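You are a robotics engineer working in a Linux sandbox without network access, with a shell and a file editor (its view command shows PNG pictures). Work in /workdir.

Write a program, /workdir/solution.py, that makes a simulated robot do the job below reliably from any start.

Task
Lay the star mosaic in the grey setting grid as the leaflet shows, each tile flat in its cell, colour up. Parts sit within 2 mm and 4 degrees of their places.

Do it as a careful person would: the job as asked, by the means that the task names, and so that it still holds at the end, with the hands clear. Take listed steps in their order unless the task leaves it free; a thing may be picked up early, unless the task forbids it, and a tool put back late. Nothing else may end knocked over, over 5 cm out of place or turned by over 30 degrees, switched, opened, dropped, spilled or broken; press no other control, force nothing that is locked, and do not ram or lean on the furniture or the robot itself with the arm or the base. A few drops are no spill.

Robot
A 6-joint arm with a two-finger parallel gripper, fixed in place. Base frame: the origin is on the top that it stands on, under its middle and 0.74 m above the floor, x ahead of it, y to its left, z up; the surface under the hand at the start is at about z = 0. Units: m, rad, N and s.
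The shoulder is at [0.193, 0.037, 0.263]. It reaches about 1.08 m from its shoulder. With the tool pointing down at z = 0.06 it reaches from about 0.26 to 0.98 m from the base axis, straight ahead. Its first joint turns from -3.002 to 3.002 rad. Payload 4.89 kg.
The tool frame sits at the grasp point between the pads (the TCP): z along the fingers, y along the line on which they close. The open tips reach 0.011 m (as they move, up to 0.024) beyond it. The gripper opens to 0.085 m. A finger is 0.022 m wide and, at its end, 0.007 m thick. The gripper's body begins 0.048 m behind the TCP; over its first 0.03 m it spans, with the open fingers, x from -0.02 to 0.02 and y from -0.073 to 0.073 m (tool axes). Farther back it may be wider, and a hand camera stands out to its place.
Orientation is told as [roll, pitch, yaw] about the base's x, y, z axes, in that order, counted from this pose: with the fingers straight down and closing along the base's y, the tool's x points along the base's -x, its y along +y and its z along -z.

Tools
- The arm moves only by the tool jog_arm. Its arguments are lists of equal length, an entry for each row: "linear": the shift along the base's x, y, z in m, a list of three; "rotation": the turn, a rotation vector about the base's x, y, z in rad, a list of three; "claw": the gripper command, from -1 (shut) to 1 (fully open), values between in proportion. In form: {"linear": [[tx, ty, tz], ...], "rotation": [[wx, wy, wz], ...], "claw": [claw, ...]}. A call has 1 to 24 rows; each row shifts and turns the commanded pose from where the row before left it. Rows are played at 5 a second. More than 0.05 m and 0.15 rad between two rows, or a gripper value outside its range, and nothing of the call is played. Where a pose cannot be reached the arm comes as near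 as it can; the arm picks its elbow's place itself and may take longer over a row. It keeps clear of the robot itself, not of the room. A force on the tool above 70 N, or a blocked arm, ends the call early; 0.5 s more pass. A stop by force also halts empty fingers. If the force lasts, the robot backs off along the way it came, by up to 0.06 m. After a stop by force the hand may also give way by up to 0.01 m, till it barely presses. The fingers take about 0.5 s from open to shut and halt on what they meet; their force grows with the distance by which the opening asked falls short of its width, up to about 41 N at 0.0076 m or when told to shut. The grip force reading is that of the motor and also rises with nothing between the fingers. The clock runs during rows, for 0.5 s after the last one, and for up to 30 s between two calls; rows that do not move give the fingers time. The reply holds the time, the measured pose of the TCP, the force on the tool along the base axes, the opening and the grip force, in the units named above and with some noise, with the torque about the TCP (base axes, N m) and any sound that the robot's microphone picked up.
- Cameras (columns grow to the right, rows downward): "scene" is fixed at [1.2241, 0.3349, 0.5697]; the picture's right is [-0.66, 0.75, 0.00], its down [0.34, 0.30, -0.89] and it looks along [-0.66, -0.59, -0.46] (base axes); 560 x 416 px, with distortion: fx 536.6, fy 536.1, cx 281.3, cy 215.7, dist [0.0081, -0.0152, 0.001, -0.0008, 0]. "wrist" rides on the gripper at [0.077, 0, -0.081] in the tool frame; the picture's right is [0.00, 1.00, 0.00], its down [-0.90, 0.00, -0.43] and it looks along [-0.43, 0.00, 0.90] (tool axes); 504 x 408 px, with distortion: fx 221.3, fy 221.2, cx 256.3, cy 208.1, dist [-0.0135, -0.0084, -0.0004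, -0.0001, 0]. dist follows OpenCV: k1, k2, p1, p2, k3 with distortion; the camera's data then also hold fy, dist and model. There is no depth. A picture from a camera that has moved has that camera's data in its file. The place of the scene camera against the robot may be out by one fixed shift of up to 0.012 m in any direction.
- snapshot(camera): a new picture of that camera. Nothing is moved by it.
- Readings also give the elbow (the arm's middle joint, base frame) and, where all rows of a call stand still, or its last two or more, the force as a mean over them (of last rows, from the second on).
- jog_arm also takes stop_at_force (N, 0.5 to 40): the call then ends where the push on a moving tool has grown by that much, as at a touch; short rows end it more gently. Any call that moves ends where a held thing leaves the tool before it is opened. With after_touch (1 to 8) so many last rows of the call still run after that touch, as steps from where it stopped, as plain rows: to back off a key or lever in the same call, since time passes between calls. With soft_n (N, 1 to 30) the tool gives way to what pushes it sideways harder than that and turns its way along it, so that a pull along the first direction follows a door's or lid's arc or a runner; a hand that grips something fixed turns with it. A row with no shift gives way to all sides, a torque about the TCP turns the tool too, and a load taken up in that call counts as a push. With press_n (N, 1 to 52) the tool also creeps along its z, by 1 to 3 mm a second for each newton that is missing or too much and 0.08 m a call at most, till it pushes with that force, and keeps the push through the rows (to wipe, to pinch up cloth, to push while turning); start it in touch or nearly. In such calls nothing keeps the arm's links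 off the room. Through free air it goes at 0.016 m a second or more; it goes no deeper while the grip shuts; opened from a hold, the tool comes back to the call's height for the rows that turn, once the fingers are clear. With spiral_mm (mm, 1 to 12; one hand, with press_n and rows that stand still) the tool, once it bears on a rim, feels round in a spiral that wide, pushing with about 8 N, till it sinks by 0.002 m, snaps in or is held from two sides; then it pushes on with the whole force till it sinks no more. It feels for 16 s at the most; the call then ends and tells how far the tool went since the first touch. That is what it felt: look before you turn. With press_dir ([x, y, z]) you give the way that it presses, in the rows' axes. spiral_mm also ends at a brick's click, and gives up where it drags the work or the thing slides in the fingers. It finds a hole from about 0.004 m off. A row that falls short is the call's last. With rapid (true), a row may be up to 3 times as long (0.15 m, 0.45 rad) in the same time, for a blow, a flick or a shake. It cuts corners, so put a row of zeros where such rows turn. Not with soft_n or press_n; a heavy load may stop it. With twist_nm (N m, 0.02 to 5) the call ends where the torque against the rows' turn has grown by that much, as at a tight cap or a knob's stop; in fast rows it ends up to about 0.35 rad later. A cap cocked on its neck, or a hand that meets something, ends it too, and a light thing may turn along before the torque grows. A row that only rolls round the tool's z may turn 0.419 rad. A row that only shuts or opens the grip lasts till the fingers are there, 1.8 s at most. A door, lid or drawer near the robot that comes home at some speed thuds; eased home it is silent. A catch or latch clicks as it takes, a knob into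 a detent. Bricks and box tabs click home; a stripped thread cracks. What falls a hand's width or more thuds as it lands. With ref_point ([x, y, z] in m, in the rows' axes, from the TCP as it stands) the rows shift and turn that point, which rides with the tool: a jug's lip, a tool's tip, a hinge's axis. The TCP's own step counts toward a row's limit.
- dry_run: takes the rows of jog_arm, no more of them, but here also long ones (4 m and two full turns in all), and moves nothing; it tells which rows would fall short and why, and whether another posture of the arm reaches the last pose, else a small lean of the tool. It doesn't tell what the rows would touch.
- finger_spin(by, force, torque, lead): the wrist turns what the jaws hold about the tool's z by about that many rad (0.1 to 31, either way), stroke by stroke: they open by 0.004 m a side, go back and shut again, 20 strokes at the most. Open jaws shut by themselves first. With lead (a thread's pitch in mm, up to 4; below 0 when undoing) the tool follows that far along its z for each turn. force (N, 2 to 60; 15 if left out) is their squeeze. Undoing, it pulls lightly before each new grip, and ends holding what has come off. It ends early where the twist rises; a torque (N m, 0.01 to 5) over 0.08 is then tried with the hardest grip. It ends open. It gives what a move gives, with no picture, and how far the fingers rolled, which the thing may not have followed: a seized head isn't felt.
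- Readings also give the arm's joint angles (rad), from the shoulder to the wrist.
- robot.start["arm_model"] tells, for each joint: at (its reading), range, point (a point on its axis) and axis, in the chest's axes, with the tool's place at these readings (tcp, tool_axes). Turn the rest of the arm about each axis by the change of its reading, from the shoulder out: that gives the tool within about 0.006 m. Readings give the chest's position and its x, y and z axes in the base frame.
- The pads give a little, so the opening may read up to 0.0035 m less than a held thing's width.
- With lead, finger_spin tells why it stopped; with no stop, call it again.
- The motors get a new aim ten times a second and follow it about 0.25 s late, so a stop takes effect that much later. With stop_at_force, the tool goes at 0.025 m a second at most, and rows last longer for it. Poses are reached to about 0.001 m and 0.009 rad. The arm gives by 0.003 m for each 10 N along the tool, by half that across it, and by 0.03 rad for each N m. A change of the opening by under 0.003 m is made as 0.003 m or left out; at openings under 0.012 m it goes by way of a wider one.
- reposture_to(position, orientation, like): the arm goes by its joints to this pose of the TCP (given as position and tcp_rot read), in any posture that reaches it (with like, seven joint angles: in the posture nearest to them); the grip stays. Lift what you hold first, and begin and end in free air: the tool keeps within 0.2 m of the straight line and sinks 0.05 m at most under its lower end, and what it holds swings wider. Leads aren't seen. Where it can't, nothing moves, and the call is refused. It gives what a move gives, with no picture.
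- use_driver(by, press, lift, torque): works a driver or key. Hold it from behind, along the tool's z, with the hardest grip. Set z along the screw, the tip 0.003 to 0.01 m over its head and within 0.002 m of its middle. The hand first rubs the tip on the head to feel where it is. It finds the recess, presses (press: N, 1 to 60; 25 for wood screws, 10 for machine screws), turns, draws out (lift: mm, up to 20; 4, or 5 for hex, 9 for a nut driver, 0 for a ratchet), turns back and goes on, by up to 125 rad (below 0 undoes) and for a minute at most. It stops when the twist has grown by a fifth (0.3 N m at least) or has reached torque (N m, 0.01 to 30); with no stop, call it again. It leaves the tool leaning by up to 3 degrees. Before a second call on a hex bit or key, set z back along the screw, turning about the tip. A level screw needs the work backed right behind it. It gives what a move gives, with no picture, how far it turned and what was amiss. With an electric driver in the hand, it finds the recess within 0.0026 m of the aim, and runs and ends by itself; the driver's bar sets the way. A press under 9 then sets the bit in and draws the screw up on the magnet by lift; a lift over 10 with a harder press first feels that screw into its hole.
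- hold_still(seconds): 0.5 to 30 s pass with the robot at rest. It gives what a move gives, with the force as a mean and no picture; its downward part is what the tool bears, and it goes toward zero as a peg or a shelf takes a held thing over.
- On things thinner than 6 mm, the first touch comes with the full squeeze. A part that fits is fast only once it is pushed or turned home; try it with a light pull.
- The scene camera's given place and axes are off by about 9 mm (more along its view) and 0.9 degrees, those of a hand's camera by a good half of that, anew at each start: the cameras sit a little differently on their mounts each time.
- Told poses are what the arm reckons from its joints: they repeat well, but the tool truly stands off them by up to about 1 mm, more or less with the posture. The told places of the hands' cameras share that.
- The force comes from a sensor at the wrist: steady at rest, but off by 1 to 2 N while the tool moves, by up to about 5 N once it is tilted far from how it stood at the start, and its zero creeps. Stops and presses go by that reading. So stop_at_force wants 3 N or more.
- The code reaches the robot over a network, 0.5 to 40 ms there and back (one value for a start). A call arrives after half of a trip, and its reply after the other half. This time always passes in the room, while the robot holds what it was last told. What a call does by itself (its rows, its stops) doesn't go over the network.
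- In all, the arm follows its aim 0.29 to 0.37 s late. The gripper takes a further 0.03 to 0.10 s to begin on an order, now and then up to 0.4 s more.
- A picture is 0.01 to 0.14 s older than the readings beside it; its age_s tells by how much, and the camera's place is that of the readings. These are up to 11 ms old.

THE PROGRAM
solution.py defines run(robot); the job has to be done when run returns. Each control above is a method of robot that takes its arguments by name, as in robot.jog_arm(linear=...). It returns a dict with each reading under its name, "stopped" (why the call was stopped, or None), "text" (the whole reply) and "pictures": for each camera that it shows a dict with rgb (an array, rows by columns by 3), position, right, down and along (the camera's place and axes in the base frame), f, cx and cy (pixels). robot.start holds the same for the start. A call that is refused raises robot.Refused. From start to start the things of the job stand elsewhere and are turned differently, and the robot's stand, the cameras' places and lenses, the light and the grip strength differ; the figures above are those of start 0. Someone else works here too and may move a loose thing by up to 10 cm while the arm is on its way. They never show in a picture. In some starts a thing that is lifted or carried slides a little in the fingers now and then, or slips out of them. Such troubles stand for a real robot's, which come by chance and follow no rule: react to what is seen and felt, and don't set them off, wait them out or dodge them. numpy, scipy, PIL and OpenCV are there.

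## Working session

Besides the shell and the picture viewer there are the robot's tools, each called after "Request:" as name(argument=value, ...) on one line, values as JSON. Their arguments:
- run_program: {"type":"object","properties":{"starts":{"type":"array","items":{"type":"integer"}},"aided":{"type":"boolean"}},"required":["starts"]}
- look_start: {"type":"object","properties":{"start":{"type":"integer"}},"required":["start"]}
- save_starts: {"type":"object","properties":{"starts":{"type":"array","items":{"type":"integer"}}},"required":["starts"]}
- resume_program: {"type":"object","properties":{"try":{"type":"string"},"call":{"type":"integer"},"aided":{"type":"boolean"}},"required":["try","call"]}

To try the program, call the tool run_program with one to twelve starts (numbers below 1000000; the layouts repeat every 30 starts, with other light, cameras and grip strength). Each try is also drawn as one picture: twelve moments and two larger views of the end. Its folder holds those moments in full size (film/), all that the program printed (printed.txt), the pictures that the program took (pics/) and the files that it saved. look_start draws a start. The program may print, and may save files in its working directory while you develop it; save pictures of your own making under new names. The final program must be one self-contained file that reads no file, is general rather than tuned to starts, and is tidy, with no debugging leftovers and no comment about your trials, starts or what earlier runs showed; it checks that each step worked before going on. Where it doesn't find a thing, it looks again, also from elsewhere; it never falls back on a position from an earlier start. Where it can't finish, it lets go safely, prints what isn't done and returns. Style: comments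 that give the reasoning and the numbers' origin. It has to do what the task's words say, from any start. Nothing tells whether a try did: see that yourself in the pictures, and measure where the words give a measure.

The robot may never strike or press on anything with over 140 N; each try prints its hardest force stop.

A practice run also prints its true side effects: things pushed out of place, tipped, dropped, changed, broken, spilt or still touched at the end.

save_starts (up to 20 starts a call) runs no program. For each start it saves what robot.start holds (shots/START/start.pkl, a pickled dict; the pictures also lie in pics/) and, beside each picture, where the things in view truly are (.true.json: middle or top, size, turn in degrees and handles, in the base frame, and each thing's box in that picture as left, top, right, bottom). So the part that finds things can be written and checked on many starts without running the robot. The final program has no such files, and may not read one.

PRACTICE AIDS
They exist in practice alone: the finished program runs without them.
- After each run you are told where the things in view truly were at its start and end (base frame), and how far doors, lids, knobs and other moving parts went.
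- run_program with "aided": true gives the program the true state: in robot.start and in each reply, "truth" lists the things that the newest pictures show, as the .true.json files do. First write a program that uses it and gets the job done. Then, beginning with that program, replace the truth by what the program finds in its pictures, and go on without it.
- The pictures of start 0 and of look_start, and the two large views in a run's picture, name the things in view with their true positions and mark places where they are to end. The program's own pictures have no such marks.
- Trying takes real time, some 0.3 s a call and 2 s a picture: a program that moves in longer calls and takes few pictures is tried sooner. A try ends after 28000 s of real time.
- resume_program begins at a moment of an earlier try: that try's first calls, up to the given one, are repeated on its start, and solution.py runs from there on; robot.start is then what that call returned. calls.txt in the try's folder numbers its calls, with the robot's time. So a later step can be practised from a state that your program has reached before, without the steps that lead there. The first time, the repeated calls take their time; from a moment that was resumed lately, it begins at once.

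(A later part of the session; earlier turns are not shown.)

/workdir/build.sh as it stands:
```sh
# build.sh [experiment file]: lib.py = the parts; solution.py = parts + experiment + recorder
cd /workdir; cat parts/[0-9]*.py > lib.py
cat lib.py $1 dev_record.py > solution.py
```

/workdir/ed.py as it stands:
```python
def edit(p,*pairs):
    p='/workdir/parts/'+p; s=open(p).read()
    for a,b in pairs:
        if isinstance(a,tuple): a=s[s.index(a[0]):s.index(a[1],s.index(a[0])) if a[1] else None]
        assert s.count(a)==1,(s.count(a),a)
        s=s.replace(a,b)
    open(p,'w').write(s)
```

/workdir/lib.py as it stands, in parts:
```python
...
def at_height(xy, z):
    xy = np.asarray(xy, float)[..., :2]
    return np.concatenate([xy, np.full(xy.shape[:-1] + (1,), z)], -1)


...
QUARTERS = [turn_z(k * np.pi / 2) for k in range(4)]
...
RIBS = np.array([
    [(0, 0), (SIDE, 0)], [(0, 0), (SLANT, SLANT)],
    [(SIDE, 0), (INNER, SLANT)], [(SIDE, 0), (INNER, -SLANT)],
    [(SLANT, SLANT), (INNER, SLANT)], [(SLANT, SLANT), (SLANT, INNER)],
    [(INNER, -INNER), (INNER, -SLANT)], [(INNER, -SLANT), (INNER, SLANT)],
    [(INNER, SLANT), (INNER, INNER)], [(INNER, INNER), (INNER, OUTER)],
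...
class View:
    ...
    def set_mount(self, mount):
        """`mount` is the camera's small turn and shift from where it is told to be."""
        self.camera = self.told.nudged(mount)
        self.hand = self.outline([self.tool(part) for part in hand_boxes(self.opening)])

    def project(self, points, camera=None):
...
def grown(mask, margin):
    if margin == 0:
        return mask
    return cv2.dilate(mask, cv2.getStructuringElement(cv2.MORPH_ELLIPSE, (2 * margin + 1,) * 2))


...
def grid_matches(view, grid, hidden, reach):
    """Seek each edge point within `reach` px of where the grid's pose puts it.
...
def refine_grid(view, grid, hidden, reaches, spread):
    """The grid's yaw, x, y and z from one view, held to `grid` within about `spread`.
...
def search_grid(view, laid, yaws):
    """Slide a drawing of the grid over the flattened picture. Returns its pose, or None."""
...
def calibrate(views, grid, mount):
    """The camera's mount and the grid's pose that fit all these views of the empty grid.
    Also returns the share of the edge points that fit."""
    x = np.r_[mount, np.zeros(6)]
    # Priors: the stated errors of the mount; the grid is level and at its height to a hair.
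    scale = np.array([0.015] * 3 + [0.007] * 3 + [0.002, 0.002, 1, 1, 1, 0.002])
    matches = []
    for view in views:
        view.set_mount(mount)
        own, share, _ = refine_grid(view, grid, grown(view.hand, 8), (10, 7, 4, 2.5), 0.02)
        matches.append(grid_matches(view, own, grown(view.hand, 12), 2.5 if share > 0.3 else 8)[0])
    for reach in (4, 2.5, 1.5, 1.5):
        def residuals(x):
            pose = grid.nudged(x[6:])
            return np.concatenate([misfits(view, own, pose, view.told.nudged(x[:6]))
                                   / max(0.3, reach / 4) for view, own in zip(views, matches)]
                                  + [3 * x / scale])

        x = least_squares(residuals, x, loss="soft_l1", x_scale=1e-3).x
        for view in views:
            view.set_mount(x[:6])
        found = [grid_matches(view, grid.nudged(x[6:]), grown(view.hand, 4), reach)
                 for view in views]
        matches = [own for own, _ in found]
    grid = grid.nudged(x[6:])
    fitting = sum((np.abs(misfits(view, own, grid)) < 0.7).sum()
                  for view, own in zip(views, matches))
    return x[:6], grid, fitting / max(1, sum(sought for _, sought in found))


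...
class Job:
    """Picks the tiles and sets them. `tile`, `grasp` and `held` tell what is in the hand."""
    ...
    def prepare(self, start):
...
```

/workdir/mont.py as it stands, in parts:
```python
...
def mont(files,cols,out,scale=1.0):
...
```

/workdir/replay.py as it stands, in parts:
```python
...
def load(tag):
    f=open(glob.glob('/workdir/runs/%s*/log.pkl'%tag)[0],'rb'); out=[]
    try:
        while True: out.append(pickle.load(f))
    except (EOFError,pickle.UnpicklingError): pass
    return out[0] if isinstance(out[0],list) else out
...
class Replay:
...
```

```bash
cd /workdir; sed -n 301,560p parts/80_job.py; cat dev_record.py
```

```text
            if not self.measure_held(view):
                return None
            before = scene.grid @ seat  #DEV
            if not scene.check_grid(view, [view.tool(arm.load)]):
                continue
            dbg("  cell", index, np.round(1000 * ((scene.grid @ seat).p - before.p), 2))  #DEV
            tool = scene.grid @ seat @ self.held.inverse()
            tool = self.inject(tool)  #DEV
            arm.move([tool.shifted((HOVER - 0.002) * UP)])
            touched = arm.feel(tool.shifted(-0.001 * UP), slow=HOVER)
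            self.check_grip()
            dbg("  stop", touched, np.round(1000 * (arm.pose.p - tool.p), 2), "%.1f" % (1000 * turn_of(arm.pose.R @ tool.R.T)[2]))  #DEV
            # The finger tips have to get down to the neighbours' faces at least.
            if arm.pose.p[2] - tip_reach(arm.opening) < self.seated + 0.0025:
                self.let_go()
                return index
            arm.move([tool.shifted(HOVER * UP)], step=0.02)
        return None

    def inject(self, tool):  #DEV
        return tool  #DEV

    def lies_flat(self, kind, index):
        """Feel whether a tile lies flat in this cell: one that rests on a rib is at least
        2 mm too high in its middle. The tool is upright and near by."""
        middle = at_height(self.scene.cell(kind, index).p, self.seated)
        raised = self.feel_level(middle, 0.004) - self.seated
        dbg("  SEAT %.1f" % (1000 * raised), "RAISED" * int(raised > .001))  #DEV
        self.arm.rise()
        return -0.002 < raised < 0.001

    def confirm(self, tile, index):
        if not self.lies_flat(tile.kind, index):
            raise Trouble(f"the {tile.kind.name} does not lie flat in its cell")
        self.scene.tiles.remove(tile)
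        self.scene.laid.append((tile.kind, index))
        self.looks = 0

    def reach_over(self, kind, pose):
        """Bring the closed fingers upright over a tile that lies flat in this pose."""
        arm = self.arm
        for posture, grip in itertools.product((arm.posture, -arm.posture), kind.grips):
            tool = tool_at((pose @ grip.frame).R @ TOOL_DOWN, pose.p, PROBE_OPENING)
            if arm.travel(tool.shifted(0.04 * UP), posture, PROBE_OPENING, [tool]):
                return
        raise Trouble(f"the {kind.name} cannot be reached")

    def push_home(self, tile, index, view):
        """Slide a tile that lies just beside its cell into it, with the finger tips on its face."""
        arm, scene, kind = self.arm, self.scene, tile.kind
        tile.failures += 1
        if not scene.check_grid(view, [tile.solid]):
            raise Trouble("the grid has been moved")
        lying = levelled(tile.pose)
        seat = max((scene.cell(kind, index) @ same for same in kind.alike),
                   key=lambda seat: np.trace(seat.R @ lying.R.T))
        self.reach_over(kind, lying)
        level = self.feel_level(lying.p, lying.p[2] - self.seated + 0.004)
        if level < self.seated + 0.001:
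            return
        # The tips, 11 mm to each side, meet a leaning face above its middle. It is the
        # tile's back that has to come over the cell.
        error = level - 0.011 * tile.pose.tilt - lying.p[2]
        back = tile.pose(-TILE_THICK * UP) + error * view.rise(lying.p)
        shift = at_height(seat.p - back, 0)
        twist = turn_of(seat.R @ lying.R.T)[2]
        dbg("  push", np.round(1000 * shift, 1), "%.1f deg" % np.degrees(twist), "level %.1f" % (1000 * (level - self.seated)))  #DEV
        # The arm and the pads give by about a millimetre before the tile follows.
        target = Pose(turn_z(twist) @ arm.aim.R, arm.aim.p + shift + 0.001 * unit(shift))
        arm.play(np.vstack([np.zeros((4, 6)), arm.rows([arm.aim, target], 0.001, 0.02)]), press_n=8)

    # ------------------------------------------------------------ parking
    def park(self):
        """Lay the held tile down flat on a free spot from which it can be taken upright."""
        arm, scene, kind = self.arm, self.scene, self.tile.kind
        grasps = [(grasp, posture, arm.outline(grasp.opening))
                  for posture in (OUTWARD, INWARD) for grasp in self.setting_grasps(kind, posture)]

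        def handy(pose):
            """Whether it can be taken upright from this pose, even if it comes to lie 3 cm off."""
            tools = ((pose @ grasp.tool, posture, outline) for grasp, posture, outline in grasps)
            return not grasps or any(all(
                arm.clear_joints(tool.shifted(off), posture, outline) is not None
                for off in box((-0.02, 0.02), (-0.02, 0.02), (STAND_OFF,)))
                for tool, posture, outline in tools)

        axes = resting_turn(kind, self.held, self.grasp.width)[0]
        axes = turn_z(turn_of(arm.aim.R @ axes.T)[2]) @ axes
        solid = arm.load @ axes.T
        foot = at_height(solid.mean(0), solid[:, 2].min())
        lying = levelled(Pose(axes, -foot) @ self.held)
        clutter, uneven = [fence(solid, 0.001) for solid in scene.solids()], []
        for point, yaw in scene.free_places(lying(np.vstack([kind.rim, kind.corners])), arm.pose.p):
            tool = Pose(turn_z(yaw) @ axes, point - turn_z(yaw) @ foot)
            if (any(np.linalg.norm(point - other) < 0.06 for other in uneven + [self.tile.pose.p])
                    or clearance(tool(arm.outline(arm.opening + 0.006)), clutter) < 0
                    or not handy(flat_pose(point, yaw) @ lying)
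                    or not arm.travel(tool.shifted(arm.level * UP), arm.posture, None,
                                      [tool, tool.shifted(-0.04 * tool.R[:, 2])])):
                continue
            self.check_grip()
            touched = arm.feel(tool.shifted(-0.008 * UP), slow=0.025)
            self.check_grip()
            dbg("  park", np.round(point, 3), touched, "%.1f" % (1000 * (arm.pose.p[2] - tool.p[2])))  #DEV
            if touched and arm.pose.p[2] < tool.p[2] + BOARD_THICK + 0.006 + 0.01 * len(uneven):
                self.let_go()
                arm.grip(arm.opening + 0.008)
                arm.rise()
                return
            uneven.append(point)
            arm.move([tool.shifted(arm.level * UP)])
        scene.survey()
        raise Trouble(f"there is no place to put the {kind.name} down")

    # ------------------------------------------------------------ the whole
    def choose(self, kind):
        """The next tile of this kind: first one that lies on the grid, else the surest. If none
        is known, go round the lookouts, twice at the most, from where the last one was."""
        scene = self.scene
        lookouts = scene.lookouts(self.last_seen.get(kind, scene.grid.p), UNDER_SLAB)
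        while not (tiles := [tile for tile in scene.tiles if tile.kind is kind]):
            rounds, number = divmod(self.looks, len(lookouts))
            if rounds == 2:
                raise Stuck(f"no further {kind.name} is to be found")
            self.looks += 1
            if view := scene.look_at(lookouts[number], 0.4 - 0.1 * rounds):
                scene.note_tiles(view, [kind], lookouts[number], 0.35, any_side=True)
        return max(tiles, key=lambda tile: tile.trust * (1 + 2 * scene.over_grid(tile.pose.p))
                   - 0.15 * tile.failures)

    def find(self, kind):
        """The next tile of this kind, measured, and the view of it."""
        while True:
            tile = self.choose(kind)
            dbg("%s at %s t=%.0f" % (kind.name, np.round(tile.pose.p, 3), self.arm.reading["t"]), "f%d" % tile.failures, "%.2f" % tile.trust)  #DEV
            if self.looks == 0:
                self.last_seen[kind] = tile.pose.p
            if view := self.study(tile):
                return tile, view
            dbg("  GONE")  #DEV
            self.scene.tiles.remove(tile)

    def lay_one(self, kind):
        tile, view = self.find(kind)
        if tile.failures:
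            self.scene.note_tiles(view, KINDS, tile.pose.p, 0.12)
        index = self.scene.cell_near(tile)
        if index is not None and tile.failures % 4 < 3:
            self.push_home(tile, index, view)
        elif tile.failures % 6 == 2 or not (grasp := self.stand_over(tile)):
            return self.drag(tile)
        else:
            self.pick(tile, grasp, view)
            index = self.set_down() if self.grasp.upright else None
        if index is None:
            self.park()
        else:
            self.confirm(tile, index)

    def recover(self):
        """Make the hand free and clear again. A tile that it has lost is sought under it."""
        arm, scene = self.arm, self.scene
        arm.grip(arm.asked if self.held else arm.opening + 0.006)
        if self.held and not self.gripping():
            place = (arm.pose @ self.held).p
            self.let_go()
            rest = FLOOR_Z + RIB_HIGH if scene.over_grid(place) else BOARD_THICK / 2
            self.tile.pose.p = at_height(place, rest + TILE_THICK)
        arm.rise()
        if self.held:
            self.park()

    def inspect(self):
        """Look at the mosaic. A tile that is not seen in its cell counts as loose again. The
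        dark joints blur the outlines, so one that only seems a little off is first felt."""
        scene = self.scene
        view = scene.look_at(scene.grid.p, 0.23)
        if not (view and scene.check_grid(view)):
            raise Trouble("the mosaic is not to be seen where it was")
        for kind, index in list(scene.laid):
            cell = scene.cell(kind, index)
            pose, fit = refine_tile([view], [grown(view.hand, 2)], kind, cell,
                                    LYING * [1, 1, 0.3, 0.5, 0.5, 0.01], (2.5, 1.5))
            off = cell.inverse() @ pose
            dbg("  inspect %s %d %.2f %.1f %.1f" % (kind.name[0], index, fit, 1000 * np.linalg.norm(off.p), np.degrees(turn_of(off.R)[2])))  #DEV
            # The task allows 2 mm and 4 degrees.
            if fit < 0.3 or np.linalg.norm(off.p) > 0.002 or abs(turn_of(off.R)[2]) > np.radians(4):
                scene.laid.remove((kind, index))
                tile = Tile(kind, cell, 1.0)
                scene.enter(tile)
                if fit >= 0.3:
                    self.reach_over(kind, cell)
                    self.confirm(tile, index)

    def missing(self):
        return [kind for kind in KINDS if self.scene.free_cells(kind)]

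    def lay_all(self):
        """Lay the kinds in the leaflet's order, each one fully before the next."""
        most, idle, troubled = 0, 0, False
        while idle < PATIENCE:
            try:
                if troubled:
                    self.recover()
                    troubled = False
                if self.missing():
                    self.lay_one(self.missing()[0])
                else:
                    self.inspect()
                    if not self.missing():
                        return
            except Trouble as trouble:
                dbg("TROUBLE", trouble)  #DEV
                troubled = True
            except (TypeError, ValueError, IndexError, AttributeError, NameError, cv2.error):  #DEV
                import traceback; dbg("TROUBLE BUG", traceback.format_exc()[-700:]); troubled = True  #DEV
            idle = 0 if len(self.scene.laid) > most else idle + 1
            most = max(most, len(self.scene.laid))
        raise Stuck("trying again does not help")

    def give_up(self):
        """Leave the hand empty and clear: if there is no free spot, a held tile is lowered
        where it is till it rests on something."""
        arm = self.arm
        with contextlib.suppress(Trouble, Stuck, arm.robot.Refused):
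            if self.seated:
                self.recover()
        with contextlib.suppress(Trouble, arm.robot.Refused):
            if self.held:
                drop = arm.aim(arm.load)[:, 2].min()
                arm.feel(arm.aim.shifted(-drop * UP), slow=0.06)
                self.let_go()
            arm.rise()


def run(robot):
    job = Job(robot)
    try:
        job.prepare(robot.start)
        job.lay_all()
        print("The mosaic is laid.")
    except (Stuck, Trouble, robot.Refused) as reason:
        job.give_up()
        print(f"Stopped, as {reason}. Not laid:", ", ".join(
            f"{len(job.scene.free_cells(kind))} x {kind.name}" for kind in job.missing()) or "none")


class Recorder:
    def __init__(s, robot):
        s.r = robot; s.start = robot.start; s.Refused = robot.Refused
        s.f = open("log.pkl", "wb"); s.put(("start", {}, s.strip(robot.start)))
    def put(s, e):
        import pickle
        pickle.dump(e, s.f); s.f.flush()
    def strip(s, r):
        r = dict(r)
        if "pictures" in r:
            r["pictures"] = {k: {**v, "rgb": cv2.imencode(".png", v["rgb"], [cv2.IMWRITE_PNG_COMPRESSION, 1])[1]} for k, v in r["pictures"].items()}
        return r
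    def __getattr__(s, name):
        def call(**kw):
            try:
                r = getattr(s.r, name)(**kw)
            except s.Refused as e:
                s.put((name, kw, {"refused": str(e)})); raise
            s.put((name, kw, s.strip(r)))
            return r
        return call
    def mark(s, *a):
        s.put(("mark", {}, a))
    def save(s):
        s.f.close()


_run = run
def run(robot):
    rec = Recorder(robot)
    try:
        _run(rec)
    finally:
        rec.save()


def dbg(*a):
    with open("dbg.txt", "a") as f:
        print(*a, file=f)
```

```bash
cd /workdir; cat runs/021_start138/dbg.txt; cat runs/021_start138/printed.txt; cat grab.py hook.py t_calls.py t_pics.py t_snaps.py; python t_calls.py 021_start138 0 400 | head -80
```

```text
calibrated 7 0.26
TROUBLE the views of the grid do not agree
calibrated 7 0.28
TROUBLE the views of the grid do not agree
calibrated 7 0.31
TROUBLE the views of the grid do not agree
Stopped, as the views of the grid do not agree. Not laid: 4 x blue diamond, 4 x yellow diamond, 4 x white triangle, 4 x red square, 4 x green bar
"""grab.py tag: cache the calibration of a run -> cal/tag.pkl ; views(tag) gives {call: View}"""
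import sys,pickle,os,hook,replay,numpy as np
def cal(tag):
    f='/workdir/cal/%s.pkl'%tag
    if not os.path.exists(f):
        import glob,types
        src=open(glob.glob('/workdir/runs/%s*/solution.py'%tag)[0]).read()
        m=types.ModuleType('sol'); exec(compile(src,'sol','exec'),m.__dict__); m.dbg=lambda *a:None
        R=replay.Replay(tag); job=m.Job(R); job.prepare(R.start); s=job.scene
        os.makedirs('/workdir/cal',exist_ok=True)
        pickle.dump(dict(mount=job.arm.mount,gains=job.arm.gains,grid=(s.grid.R,s.grid.p),leaflet=(s.leaflet.R,s.leaflet.p),screens=s.screens,seated=job.seated,calls=R.i+1,
            tiles=[(m.KINDS.index(t.kind),t.pose.R,t.pose.p,t.trust) for t in s.tiles]),open(f,'wb'))
    return pickle.load(open(f,'rb'))
def views(tag,only=None):
    import lib
    c=cal(tag); out={}; log=replay.load(tag); reading=log[0][2]
    for i,(n,kw,r) in enumerate(log):
        if n=='snapshot':
            if only is None or i in only: out[i]=lib.View(replay.unstrip(r)['pictures']['wrist'],reading,c['mount'],c['gains']); out[i].t=reading['t']
        elif n!='mark' and 'position' in r: reading=r
    return out
def scene(tag):
    import lib
    c=cal(tag); R=replay.Replay(tag); job=lib.Job(R); s=job.scene
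    job.arm.mount,job.arm.gains=c['mount'],c['gains']; s.grid=lib.Pose(*c['grid']); s.leaflet=lib.Pose(*c['leaflet']); s.set_leaflet(s.leaflet,.008); job.seated=c['seated']; s.floor=s.grid.p[2]
    return job
if __name__=='__main__':
    for t in sys.argv[1:]: print(t,cal(t)['calls'])
"""replay a run with its own solution.py up to robot time T, returning the Job"""
import sys,glob,types,replay,numpy as np
def upto(tag,T,quiet=True,patch=None):
    src=open(glob.glob('/workdir/runs/%s*/solution.py'%tag)[0]).read()
    m=types.ModuleType('sol'); exec(compile(src,'sol','exec'),m.__dict__)
    m.dbg=(lambda *a:None) if quiet else print
    R=replay.Replay(tag); job=m.Job(R); views=[]
    look=m.Arm.look
    def hooked(self):
        v=look(self); v.t=self.reading['t']; views.append(v)
        if v.t>=T: raise replay.End('time')
        return v
    m.Arm.look=hooked
    try: job.prepare(R.start); job.lay_all()
    except replay.End as e: print(e)
    return m,job,views
"""t_calls.py tag t0 t1: the calls in that time"""
import sys,replay,numpy as np
log=replay.load(sys.argv[1]); t0,t1=float(sys.argv[2]),float(sys.argv[3]); t=0
for i,(n,kw,r) in enumerate(log):
    if n=='mark': continue
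    if 't' in r: t=r['t']
    if t0<=t<=t1:
        if n=='jog_arm':
            L=np.array(kw['linear']); print(i,'%.1f'%t,'jog',len(L),np.round(L.sum(0)*1000,1),{k:v for k,v in kw.items() if k not in('linear','rotation','claw')},'->',np.round(r['position'],4),np.round(r['tcp_rot'],2),'F',r['wrist_force'],'w',r['gripper_width'],str(r['stopped'])[:100])
        elif n=='dry_run': print(i,'dry',r['text'][:150].replace('\n',' '))
        else: print(i,n)
"""t_pics.py out cols scale tag:call ... """
import sys,replay,cv2
from mont import mont
ims=[];logs={}
for a in sys.argv[4:]:
    tag,i=a.split(':')
    if tag not in logs: logs[tag]=replay.load(tag)
    r=replay.unstrip(logs[tag][int(i)][2]); im=list(r['pictures'].values())[0]['rgb'][...,::-1].copy()
    cv2.putText(im,a,(5,15),0,.5,(0,255,255),1); ims.append(im)
mont(ims,int(sys.argv[2]),sys.argv[1],float(sys.argv[3]))
"""t_snaps.py tag t0 n: numbers of the next n snapshots"""
import sys,replay
def snaps(tag,t0,n):
    t=0;out=[]
    for i,(name,kw,r) in enumerate(replay.load(tag)):
        if name!='mark' and 't' in r: t=r['t']
        if name=='snapshot' and t>=t0 and len(out)<n: out.append(i)
    return out
if __name__=='__main__':
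    a=sys.argv[1:]
    print(' '.join('%s:%d'%(a[k],i) for k in range(0,len(a),3) for i in snaps(a[k],float(a[k+1]),int(a[k+2]))))
0 start
1 1.4 jog 3 [ 0.   0.  60.9] {} -> [ 0.5055 -0.2155  0.38  ] [0. 0. 0.] F [-0.2, 0.2, -0.2] w 0.0853 None
2 dry every row is in reach
3 3.0 jog 5 [-107.2   65.9   43.2] {} -> [ 0.3986 -0.15    0.4229] [0. 0. 0.] F [-0.1, 0.2, 0.0] w 0.0853 None
4 snapshot
5 dry every row is in reach
6 8.8 jog 18 [  91.9  -70.7 -257.4] {} -> [ 0.4899 -0.2209  0.1656] [ 0.  -0.   1.8] F [-0.2, 0.4, 0.1] w 0.0853 None
7 snapshot
8 dry every row is in reach
9 11.4 jog 9 [-20.3  16.9  -5.5] {} -> [ 0.4699 -0.2043  0.1601] [-0.29 -0.04  0.93] F [0.3, 0.6, -0.2] w 0.0853 None
10 snapshot
11 dry every row is in reach
12 14.1 jog 10 [ 81.  -55.2  -5.9] {} -> [ 0.5505 -0.2591  0.154 ] [0.16 0.25 0.08] F [-0.6, 0.0, 0.4] w 0.0853 None
13 snapshot
14 dry every row is in reach
15 17.4 jog 13 [-62.4 -32.3   3.3] {} -> [ 0.4884 -0.2916  0.1575] [ 0.29  0.09 -0.79] F [0.4, -0.2, -0.5] w 0.0853 None
16 snapshot
17 dry every row is in reach
18 20.7 jog 13 [25.  68.6  7.3] {} -> [ 0.5135 -0.2229  0.165 ] [-0.12 -0.28 -1.65] F [-0.3, 0.4, 0.4] w 0.0853 None
19 snapshot
20 dry every row is in reach
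21 24.0 jog 13 [-35.3 -28.9   0.8] {} -> [ 0.4781 -0.2519  0.166 ] [-0.    0.   -2.54] F [0.1, 0.1, 0.0] w 0.0853 None
22 snapshot
23 dry every row is in reach
24 26.5 jog 9 [-38.8  36.6 -12.1] {} -> [ 0.4388 -0.215   0.1539] [0.08 0.29 2.89] F [0.3, 0.2, 0.1] w 0.0853 None
25 snapshot
26 dry every row is in reach
27 29.3 jog 4 [0. 0. 0.] {} -> [ 0.4389 -0.215   0.1539] [0.08 0.29 2.89] F [0.3, 0.2, 0.1] w 0.0853 None
28 dry every row is in reach
29 32.6 jog 13 [105.5 -38.1 269.6] {} -> [ 0.5452 -0.2525  0.4233] [0.   0.   2.89] F [-0.5, -0.3, -0.3] w 0.0853 None
30 snapshot
31 dry every row is in reach
32 36.4 jog 9 [ -52.9   -0.5 -255.5] {} -> [ 0.4921 -0.2538  0.1678] [-0.    0.    2.87] F [0.0, 0.2, 0.4] w 0.0853 None
33 snapshot
34 dry every row is in reach
35 39.1 jog 10 [-33.5   4.1  -9. ] {} -> [ 0.4588 -0.2493  0.1585] [ 0.27  0.13 -2.54] F [0.4, -0.1, -0.2] w 0.0853 None
36 snapshot
37 dry every row is in reach
38 41.8 jog 10 [ 86.6 -50.4   0.3] {} -> [ 0.5449 -0.3003  0.1594] [-0.28  0.12 -1.7 ] F [-0.6, -0.1, 0.5] w 0.0853 None
39 snapshot
40 dry every row is in reach
41 45.0 jog 12 [-40.9 -10.1   0.6] {} -> [ 0.5048 -0.3099  0.1593] [ 0.29  0.09 -0.81] F [0.0, -0.2, -0.4] w 0.0853 None
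42 snapshot
43 dry every row is in reach
44 48.3 jog 13 [47.8 87.8 -1.4] {} -> [ 0.5519 -0.2225  0.1584] [-0.26  0.16  0.02] F [-0.6, 0.4, 0.3] w 0.0853 None
45 snapshot
46 dry every row is in reach
47 51.2 jog 11 [-28.5 -21.    9.5] {} -> [ 0.5237 -0.2431  0.1678] [-0.   -0.    0.91] F [0.2, 0.0, -0.1] w 0.0853 None
48 snapshot
49 dry every row is in reach
50 53.9 jog 10 [-52.4  24.4 -10.3] {} -> [ 0.4711 -0.2194  0.1577] [-0.22  0.2   1.76] F [0.1, 0.4, 0.0] w 0.0853 None
51 snapshot
52 dry every row is in reach
53 56.9 jog 4 [0. 0. 0.] {} -> [ 0.4712 -0.2194  0.1577] [-0.22  0.2   1.76] F [0.3, 0.3, -0.2] w 0.0853 None
54 dry every row is in reach
55 60.0 jog 12 [ 49.6 -90.9 265.7] {} -> [ 0.5208 -0.3093  0.4239] [0.   0.   1.76] F [-0.1, -0.1, -0.2] w 0.0853 None
56 snapshot
57 dry every row is in reach
58 63.6 jog 9 [ -27.4   69.3 -255.7] {} -> [ 0.4933 -0.2402  0.1675] [ 0.   -0.    1.76] F [0.3, -0.2, 0.4] w 0.0853 None
59 snapshot
60 dry every row is in reach
61 66.2 jog 9 [-19.8  17.5  -5.6] {} -> [ 0.4735 -0.2227  0.162 ] [-0.3  -0.04  0.9 ] F [0.5, -0.2, -0.1] w 0.0853 None
62 snapshot
63 dry every row is in reach
64 68.9 jog 10 [ 79.2 -57.8  -5.8] {} -> [ 0.553  -0.281   0.1563] [0.16 0.26 0.05] F [-0.2, -0.1, 0.5] w 0.0853 None
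65 snapshot
66 dry every row is in reach
67 72.2 jog 13 [-63.5 -30.2   3.3] {} -> [ 0.4892 -0.3111  0.1594] [ 0.29  0.09 -0.83] F [0.4, -0.4, -0.3] w 0.0853 None
68 snapshot
69 dry every row is in reach
70 75.5 jog 13 [27.2 67.7  7.2] {} -> [ 0.5165 -0.2437  0.1667] [-0.12 -0.28 -1.68] F [-0.5, 0.5, 0.2] w 0.0853 None
71 snapshot
72 dry every row is in reach
73 78.8 jog 13 [-36.1 -27.7   0.9] {} -> [ 0.4803 -0.271   0.1673] [ 0.    0.   -2.57] F [0.0, 0.0, -0.1] w 0.0853 None
74 snapshot
75 dry every row is in reach
76 81.3 jog 9 [-37.7  37.7 -12.1] {} -> [ 0.4424 -0.2329  0.1553] [0.08 0.29 2.86] F [0.1, 0.3, 0.0] w 0.0853 None
77 snapshot
78 dry every row is in reach
79 84.0 jog 4 [0. 0. 0.] {} -> [ 0.4424 -0.233   0.1553] [0.08 0.29 2.86] F [0.1, 0.4, -0.1] w 0.0853 None
```

```bash
cd /workdir; python t_pics.py v/a.png 3 1 021_start138:4 021_start138:7 021_start138:13 021_start138:22 021_start138:30 021_start138:33; cat replay.py mont.py
```

```text
import pickle,glob,cv2,numpy as np
def unstrip(r):
    if isinstance(r,dict) and 'pictures' in r:
        r=dict(r); r['pictures']={k:{**v,'rgb':cv2.imdecode(v['rgb'],1)} for k,v in r['pictures'].items()}
    return r
def load(tag):
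    f=open(glob.glob('/workdir/runs/%s*/log.pkl'%tag)[0],'rb'); out=[]
    try:
        while True: out.append(pickle.load(f))
    except (EOFError,pickle.UnpicklingError): pass
    return out[0] if isinstance(out[0],list) else out
def shots(tag):
    """(index, last reading, snapshot reply, last mark)"""
    log=load(tag); out=[]; reading=log[0][2]; mark=None
    for i,(n,kw,r) in enumerate(log):
        if n=='mark': mark=r
        elif n=='snapshot': out.append((i,reading,unstrip(r),mark))
        elif 'position' in r: reading=r
    return out
class End(BaseException): pass
class Replay:
    class Refused(Exception): pass
    def __init__(s,tag):
        s.log=[e for e in load(tag) if e[0]!='mark']; s.start=unstrip(s.log[0][2]); s.i=0
    def mark(s,*a): pass
    def __getattr__(s,name):
        def call(**kw):
            s.i+=1
            if s.i>=len(s.log) or s.log[s.i][0]!=name: raise End('diverged at %d: %s'%(s.i,name))
            r=s.log[s.i][2]
            if 'refused' in r: raise s.Refused(r['refused'])
            return unstrip(r)
        return call
import sys,cv2,numpy as np
def mont(files,cols,out,scale=1.0):
    ims=[cv2.imread(f) if isinstance(f,str) else f for f in files]
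    ims=[cv2.resize(i,None,fx=scale,fy=scale,interpolation=cv2.INTER_CUBIC) for i in ims]
    h=max(i.shape[0] for i in ims); w=max(i.shape[1] for i in ims)
    rows=(len(ims)+cols-1)//cols
    M=np.zeros((rows*h,cols*w,3),np.uint8)
    for k,i in enumerate(ims):
        M[(k//cols)*h:(k//cols)*h+i.shape[0],(k%cols)*w:(k%cols)*w+i.shape[1]]=i
    cv2.imwrite(out,M)
if __name__=='__main__':
    mont(sys.argv[4:],int(sys.argv[2]),sys.argv[1],float(sys.argv[3]))
```

View /workdir/v/a.png

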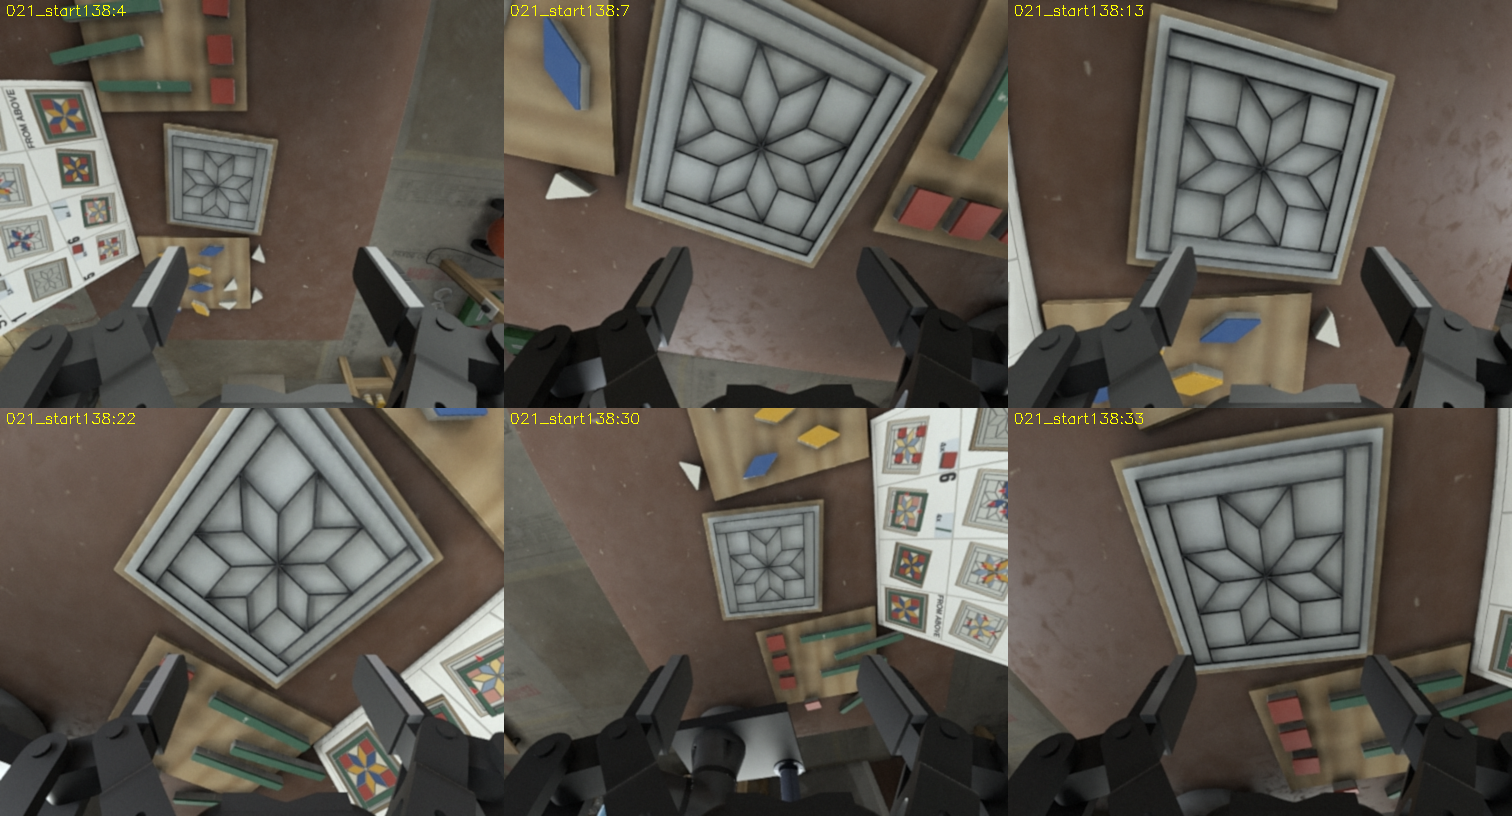

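```bash
cd /workdir; sh build.sh; cat > t_cal.py <<'E'
import sys,replay,numpy as np,lib,cv2
from lib import *
lib.dbg=print
tag=sys.argv[1]
R=replay.Replay(tag); job=lib.Job(R)
oc=lib.calibrate
keep=[]
def hooked(views,grid,mount):
    print('grid',np.round(grid.p,4),np.degrees(grid.yaw))
    for v in views:
        v.set_mount(mount)
        own,share,n=refine_grid(v,grid,grown(v.hand,8),(10,7,4,2.5),0.02)
        d=np.linalg.norm(v.project(own.p[None])-v.project(grid.p[None]))
        print('  ',np.round(own.p,4),'%.1f'%np.degrees(own.yaw),'%.2f'%share,n,'px %.1f'%d)
    r=oc(views,grid,mount); print(np.round(r[0],4),np.round(r[1].p,4),r[2]); keep.append((views,grid,mount))
    return r
lib.calibrate=hooked
try: job.prepare(R.start)
except BaseException as e: print(repr(e))
views,grid,mount=keep[0]
ims=[]
for v in views[:6]:
    v.set_mount(mount); im=np.uint8(np.clip(v.rgb,0,255))[...,::-1].copy()
    for q in QUARTERS:
        for rib in RIBS:
            a,b=v.project(grid(at_height(rib,0)@q.T)); cv2.line(im,tuple(np.int32(a)),tuple(np.int32(b)),(0,0,255),1)
    ims.append(im)
from mont import mont; mont(ims,3,'v/a.png')
E
python t_cal.py 021_start138
```

```text
grid [ 0.4947 -0.2403  0.0234] 81.71597858853181
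   [ 0.5009 -0.2372  0.0257] 81.8 0.46 331 px 7.0
   [ 0.4939 -0.2503  0.0229] 81.6 0.96 679 px 10.0
   [ 0.4977 -0.2427  0.0287] 81.8 0.89 626 px 3.3
   [ 0.5045 -0.2403  0.0283] 81.8 0.85 611 px 10.7
   [ 0.4923 -0.2415  0.0212] 81.6 0.37 252 px 1.9
   [ 0.4934 -0.249   0.0254] 81.7 0.46 329 px 8.8
   [ 0.4901 -0.2347  0.0277] 81.6 0.24 167 px 7.0
[-0.0279 -0.073   0.24    0.0051 -0.0064  0.0035] [ 0.4972 -0.2443  0.0239] 0.2563948840927258
calibrated 7 0.26
TROUBLE the views of the grid do not agree
grid [ 0.5112 -0.2592  0.0255] 81.64655163589205
   [ 0.5084 -0.2589  0.0255] 81.7 0.98 704 px 2.7
   [ 0.5131 -0.2518  0.0286] 81.8 0.95 678 px 6.7
   [ 0.5097 -0.2647  0.0248] 81.5 0.44 310 px 5.5
   [ 0.509  -0.2557  0.0188] 81.7 0.24 172 px 5.0
   [ 0.5148 -0.2655  0.0244] 81.5 0.25 175 px 6.5
   [ 0.5142 -0.2531  0.0254] 81.7 0.46 335 px 6.4
   [ 0.4975 -0.2575  0.025 ] 81.6 0.98 698 px 13.5
[ 0.0321  0.1454 -0.2837 -0.0231  0.0108  0.0108] [ 0.5056 -0.2546  0.0185] 0.28191808191808193
calibrated 7 0.28
TROUBLE the views of the grid do not agree
grid [ 0.4972 -0.2602  0.0253] 81.67678902834547
   [ 0.4979 -0.2575  0.0255] 81.7 0.96 696 px 2.8
   [ 0.4938 -0.2499  0.0229] 81.6 0.95 678 px 10.8
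   [ 0.4948 -0.2633  0.0289] 81.8 0.41 293 px 3.6
   [ 0.5019 -0.2609  0.0281] 81.8 0.45 321 px 5.3
   [ 0.4891 -0.2624  0.0212] 81.6 0.19 130 px 6.9
   [ 0.4934 -0.2492  0.0255] 81.7 0.45 322 px 11.5
   [ 0.5074 -0.2582  0.028 ] 81.7 0.98 700 px 10.5
[-0.027  -0.0284  0.0441  0.0005 -0.0032  0.0015] [ 0.5015 -0.2531  0.0248] 0.31221175055143374
calibrated 7 0.31
TROUBLE the views of the grid do not agree
Stuck(Trouble('the views of the grid do not agree'))
```

View /workdir/v/a.png

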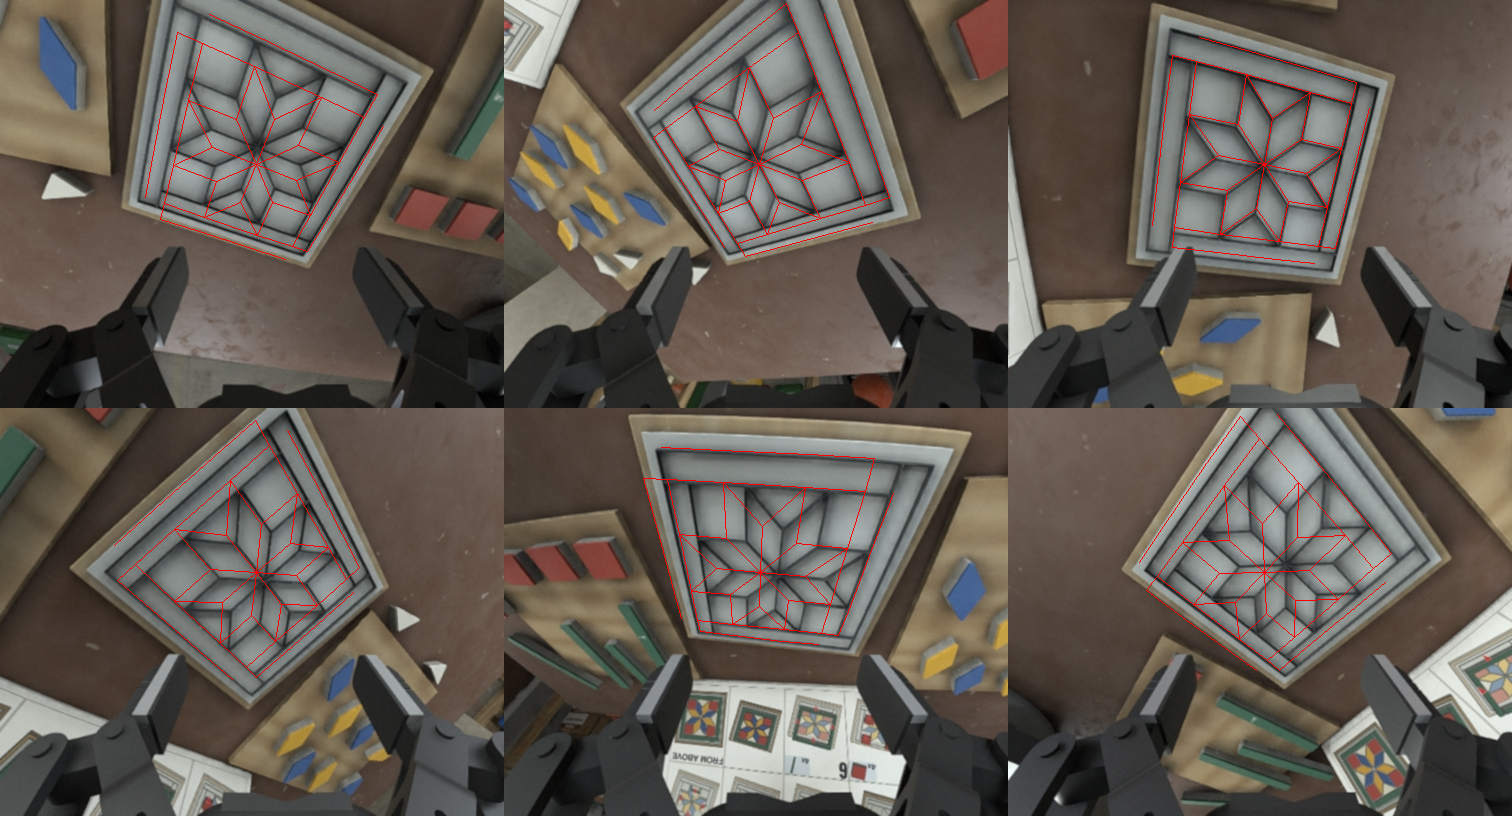

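```bash
cd /workdir; cat ed.py; cat > /tmp/e.py <<'E'
from ed import edit
edit('40_grid.py',('''        own, share, _ = refine_grid(view, grid, grown(view.hand, 8), (10, 7, 4, 2.5), 0.02)
        matches.append(grid_matches(view, own, grown(view.hand, 12), 2.5 if share > 0.3 else 8)[0])
''','''        # The mount's error can put the grid several ribs off, so each view finds it by itself.
        own = search_grid(view, [], [grid.yaw]) or grid
        own = refine_grid(view, own, grown(view.hand, 8), (7, 4, 2.5), 0.02)[0]
        matches.append(grid_matches(view, own, grown(view.hand, 12), 2.5)[0])
'''))
E
python /tmp/e.py; sh build.sh; cat > t_cal2.py <<'E'
import sys,replay,numpy as np,lib,glob,os
from lib import *
lib.dbg=lambda *a:None
oc=lib.calibrate
def hooked(views,grid,mount):
    r=oc(views,grid,mount); print(tag,len(views),np.round(r[0],4),np.round(r[1].p,4),'%.2f'%r[2],flush=True); raise replay.End()
lib.calibrate=hooked
for tag in sys.argv[1:]:
    if not glob.glob('runs/%s*/log.pkl'%tag): print(tag,'no log'); continue
    R=replay.Replay(tag); job=lib.Job(R)
    try: job.prepare(R.start)
    except replay.End as e: 
        if str(e): print(tag,e)
E
python t_cal2.py $(ls runs | grep -E '^02[01]')
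```

```text
def edit(p,*pairs):
    p='/workdir/parts/'+p; s=open(p).read()
    for a,b in pairs:
        if isinstance(a,tuple): a=s[s.index(a[0]):s.index(a[1],s.index(a[0])) if a[1] else None]
        assert s.count(a)==1,(s.count(a),a)
        s=s.replace(a,b)
    open(p,'w').write(s)
020_start107 7 [-0.0023  0.0029  0.0055 -0.0016  0.0049  0.0009] [0.3523 0.0514 0.024 ] 0.88
020_start111 7 [-0.0033 -0.0015  0.0078  0.0013 -0.0005  0.0116] [ 0.5063 -0.3772  0.0236] 0.96
020_start123 7 [-0.0073  0.0016 -0.0081 -0.0037 -0.0044  0.0061] [ 0.4103 -0.4452  0.023 ] 0.97
020_start124 7 [-0.0001  0.0089  0.0032 -0.0002 -0.0019 -0.0132] [ 0.4547 -0.2562  0.0236] 0.99
020_start125 7 [ 0.0027  0.0086 -0.0025 -0.0038  0.0023 -0.007 ] [ 0.4531 -0.3015  0.0245] 0.95
020_start128 7 [ 0.0029 -0.0038  0.004  -0.0006  0.0008 -0.0012] [ 0.4544 -0.3906  0.0238] 0.95
020_start131 7 [ 0.0074 -0.0074 -0.0024  0.0023  0.0013 -0.0059] [ 0.5105 -0.3322  0.0237] 0.98
020_start133 7 [ 0.0011 -0.0057 -0.0012  0.0006 -0.0027  0.0008] [ 0.4905 -0.3851  0.0235] 0.99
020_start149 7 [-0.0058  0.0011  0.0002  0.0016  0.0017  0.0007] [ 0.4001 -0.0978  0.0236] 0.99
020_start61 7 [ 0.0057  0.0089 -0.0104  0.0057  0.0016 -0.0112] [ 0.511  -0.1397  0.0237] 0.98
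020_start72 7 [ 0.0004 -0.0021  0.0147  0.0079  0.001  -0.0027] [0.3856 0.0843 0.0238] 0.92
020_start74 7 [ 0.0029  0.0041  0.0014 -0.0025  0.0042 -0.0052] [ 0.5078 -0.2561  0.024 ] 0.98
021_start107 7 [-0.0023  0.0034  0.0048 -0.0017  0.0049  0.0009] [0.3523 0.0514 0.024 ] 0.88
021_start127 7 [-0.0092  0.      0.002  -0.0014  0.0051 -0.003 ] [ 0.4868 -0.3449  0.0238] 0.99
021_start130 7 [-0.0029  0.0019 -0.0018 -0.0001 -0.0003  0.0073] [ 0.501  -0.3242  0.0238] 0.98
021_start133 7 [ 0.0013 -0.0062 -0.0003  0.0007 -0.0027  0.0008] [ 0.4905 -0.3851  0.0235] 0.99
021_start135 7 [ 0.0122 -0.0003 -0.0055  0.0052 -0.0014 -0.0036] [ 0.5015 -0.3717  0.0234] 0.97
021_start136 7 [ 0.0027 -0.0002 -0.0088  0.0001  0.0039 -0.0059] [ 0.4542 -0.3016  0.0234] 0.97
021_start138 7 [-0.0098 -0.0033 -0.0025 -0.0068  0.0029  0.004 ] [ 0.5041 -0.2497  0.024 ] 0.98
021_start139 7 [-0.0014 -0.006   0.0023  0.0011  0.0043  0.0033] [ 0.4078 -0.3287  0.0235] 0.98
021_start140 7 [ 0.0146  0.0044 -0.0121  0.0004  0.0007 -0.0034] [ 0.3985 -0.2958  0.0239] 0.98
021_start143 7 [ 0.0049 -0.0012  0.0069 -0.0028  0.0061 -0.0099] [ 0.5008 -0.3152  0.024 ] 0.96
021_start147 7 [-0.0036  0.0027 -0.007   0.0062  0.0038  0.0041] [ 0.4023 -0.336   0.0237] 0.98
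021_start149 7 [-0.0058 -0.      0.0021  0.0018  0.0018  0.0007] [ 0.4001 -0.0978  0.0236] 0.99
```

```bash
cd /workdir; grep -n "get through" runs/021_*/dbg.txt | cut -c1-260; python t_calls.py 021_start127 1455 1510 | grep -v ' dry ' | cut -c1-260 | tail -30
```

```text
runs/021_start107/dbg.txt:310:TROUBLE the arm did not get through: stopped in row 5: the held thing left the tool; the commanded pose is now the measured one
runs/021_start107/dbg.txt:585:TROUBLE the arm did not get through: None
runs/021_start127/dbg.txt:424:TROUBLE the arm did not get through: stopped in row 2: the force on the tool passed its limit at 70 N (the readings are from after the stop); the commanded pose is now the measured one
runs/021_start127/dbg.txt:608:TROUBLE the arm did not get through: None
runs/021_start133/dbg.txt:31:TROUBLE the arm did not get through: stopped in row 5: the held thing left the tool; the commanded pose is now the measured one
runs/021_start135/dbg.txt:179:TROUBLE the arm did not get through: None
runs/021_start139/dbg.txt:278:TROUBLE the arm did not get through: None
runs/021_start140/dbg.txt:419:TROUBLE the arm did not get through: None
runs/021_start149/dbg.txt:64:TROUBLE the arm did not get through: stopped in row 5: the held thing left the tool; the commanded pose is now the measured one
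runs/021_start149/dbg.txt:165:TROUBLE the arm did not get through: stopped in row 6: the held thing left the tool; the commanded pose is now the measured one
915 1455.6 jog 2 [ 0.   0.  -1.5] {} -> [ 0.3519 -0.2548  0.0398] [ 0.   -0.   -2.77] F [-0.1, 1.2, 4.8] w 0.0 None
916 1462.0 jog 24 [  1.2 142.7   0. ] {'stop_at_force': 7} -> [ 0.3536 -0.1131  0.0399] [ 0.   -0.   -2.77] F [-0.5, -2.3, 5.3] w 0.0 None
917 1465.9 jog 14 [ 0.6 77.3  0. ] {'stop_at_force': 7} -> [ 0.3541 -0.0351  0.0398] [ 0.   -0.   -2.77] F [-1.1, -3.2, 5.9] w 0.0 None
918 1467.7 jog 6 [ 0.1  0.  46.6] {} -> [ 0.3536 -0.0342  0.0851] [-0.   -0.   -2.77] F [-0.5, 0.8, -0.4] w 0.0 None
920 1473.2 jog 24 [  4.5 -31.3   6.6] {} -> [ 0.3585 -0.0656  0.092 ] [ 0.    0.   -0.24] F [0.1, 0.8, -0.6] w 0.0289 None
921 1477.5 jog 18 [  1.  -22.7   4.7] {} -> [ 0.359  -0.0884  0.0961] [-0.    0.    1.56] F [0.4, 1.5, -0.7] w 0.0289 None
922 snapshot
924 1483.3 jog 24 [-14.8   0.1  18. ] {} -> [ 0.3448 -0.0884  0.1141] [ 0.   -0.   -1.07] F [-0.6, 0.3, -0.2] w 0.0852 None
925 1488.0 jog 20 [-12.4   1.7  14.2] {} -> [ 0.3322 -0.0862  0.1285] [0.   0.01 3.13] F [-0.1, 0.7, -0.5] w 0.0852 None
926 snapshot
928 1490.5 jog 3 [ 27.4  -0.6 -30.5] {} -> [ 0.3592 -0.0871  0.0976] [0.   0.   3.13] F [0.1, 0.4, -0.2] w 0.0 None
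929 1494.3 jog 10 [  0.    0.  -49.9] {'stop_at_force': 4} -> [ 0.3593 -0.0873  0.0483] [0.   0.   3.13] F [-0.3, 1.0, -0.2] w 0.0 None
930 1496.4 jog 9 [  0.    0.  -12.5] {'stop_at_force': 4} -> [ 0.3596 -0.0867  0.0402] [0.   0.   3.13] F [0.0, 1.1, 1.7] w 0.0 stopped in row 8: the force on the tool changed by as much as was asked; the commanded pose now lies
931 1497.5 jog 2 [ 0.   0.  -1.5] {} -> [ 0.3599 -0.0874  0.04  ] [0.   0.   3.13] F [0.7, 1.0, -0.6] w 0.0 stopped in row 2: the force on the tool passed its limit at 70 N (the readings are from after the st
932 1498.7 jog 2 [0. 0. 0.] {} -> [ 0.3595 -0.0872  0.0403] [-0.    0.    3.13] F [-0.1, 0.5, -0.2] w 0.006 None
933 1500.5 jog 6 [-0.1  0.  46.1] {} -> [ 0.3592 -0.0868  0.0857] [-0.    0.    3.13] F [0.8, 0.6, -0.6] w 0.006 None
935 1506.0 jog 24 [0.  0.  5.4] {} -> [ 0.3594 -0.0871  0.0916] [ 0.    0.   -0.52] F [0.3, 0.9, -0.7] w 0.0289 None
```

```bash
cd /workdir; sed -n 405,432p runs/021_start127/dbg.txt | cut -c1-200; python - <<'E'
import replay,numpy as np
for tag in ['021_start127','021_start147','021_start107','021_start135','021_start139','021_start140']:
    log=replay.load(tag)
    for i,(n,kw,r) in enumerate(log):
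        if n=='jog_arm' and r.get('stopped') and 'limit' in r['stopped']: print(tag,i,r['t'],r['text'][:600])
E
python t_pics.py v/a.png 3 1 021_start127:922 021_start127:926 $(python t_snaps.py 021_start127 1500 1)
```

```text
   try 0.0 1.00 0.79 1 tilt 7 low -4.3
   try 0.25 0.93 0.79 1 tilt 39 low -4.4
   follow 0.69 2 tilt 0
   try 0.0 1.00 0.69 2 tilt 0 low 0.2
   try 0.25 0.98 0.66 2 tilt 28 low -0.4
  drag [  2. 240.   0.] tilt 0 touch -0.5 level 15.7 [-0.5  1.2  2.4]
  dragged True [ 0. 34.  2.] [1.1 0.3 1. ]
green bar at [ 0.357 -0.307  0.016] t=1437 f7 1.00
   try 0.0 1.00 0.91 1 tilt 0 low 0.4
   follow 0.82 2 tilt 0
  drag [  2. 220.   0.] tilt 0 touch -1.3 level 16.1 [-0.1  1.2  4.8]
  dragged False [  2. 218.   1.] [-1.1 -3.2  5.9]
green bar at [ 0.359 -0.088  0.017] t=1468 f8 1.00
   try 0.0 1.00 0.83 1 tilt 0 low -0.1
   try 0.25 1.00 0.86 1 tilt 0 low -0.2
   follow 0.86 2 tilt 0
   body 0.75 tilt 61 glaze 0.05
   body 0.77 tilt 59 glaze 0.08
   body 0.75 tilt 60 glaze 0.06
TROUBLE the arm did not get through: stopped in row 2: the force on the tool passed its limit at 70 N (the readings are from after the stop); the commanded pose is now the measured one
green bar at [ 0.359 -0.087  0.016] t=1500 f9 1.00
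   try 0.0 1.00 0.88 1 tilt 4 low -0.7
   follow 0.84 2 tilt 0
   body 0.79 tilt 104 glaze 0.04
   body 0.73 tilt 59 glaze 0.10
  felt 0.3 top 16.1 fit 0.92
  grip up 1 cost 0.00 0.0179 16.4 [ 0.6 -0.1 -0.2] tilt 0
TROUBLE TEST DROP at [ 0.486 -0.374  0.084]
021_start127 931 1497.5 t: 1497.5
position: [0.3599, -0.0874, 0.04]
tcp_rot: [0.0, 0.004, 3.133]
wrist_force: [0.7, 1.0, -0.6]
wrist_torque: [-0.15, 0.1, 0.06]
gripper_width: 0.0
grip_force: 17.0
joint angles: [-0.73, 0.297, 0.0, 2.698, 2.997, 1.567, 2.421]
elbow: [0.1571, -0.0769, 0.6701]
joints allow a turn about the tool's z of: [0.524, -5.411]
chest position: [-0.0001, 0.0, 0.2629]
chest axes: [[1.0, 0.0, 0.0], [0.0, 1.0, 0.0], [0.0, 0.0, 1.0]]
stops so far: 1, the hardest at 70 N
stopped in row 2: the force on the tool passed its limit at 70 N (the readings are from after the stop); the commanded pose is now the
021_start147 844 1437.6 t: 1437.6
position: [0.4294, -0.154, 0.0409]
tcp_rot: [0.005, 0.0, -1.951]
wrist_force: [0.4, -0.5, 0.4]
wrist_torque: [0.03, 0.08, 0.01]
gripper_width: 0.0
grip_force: 28.9
joint angles: [-0.737, 0.386, 0.0, 2.456, 2.845, 1.569, 1.213]
elbow: [0.1833, -0.102, 0.657]
joints allow a turn about the tool's z of: [1.745, -4.189]
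chest position: [0.0001, 0.0001, 0.2629]
chest axes: [[1.0, 0.0, 0.0], [0.0, 1.0, 0.0], [0.0, 0.0, 1.0]]
stops so far: 1, the hardest at 70 N
stopped in row 10: the force on the tool passed its limit at 70 N (the readings are from after the stop); the commanded pose is now
```

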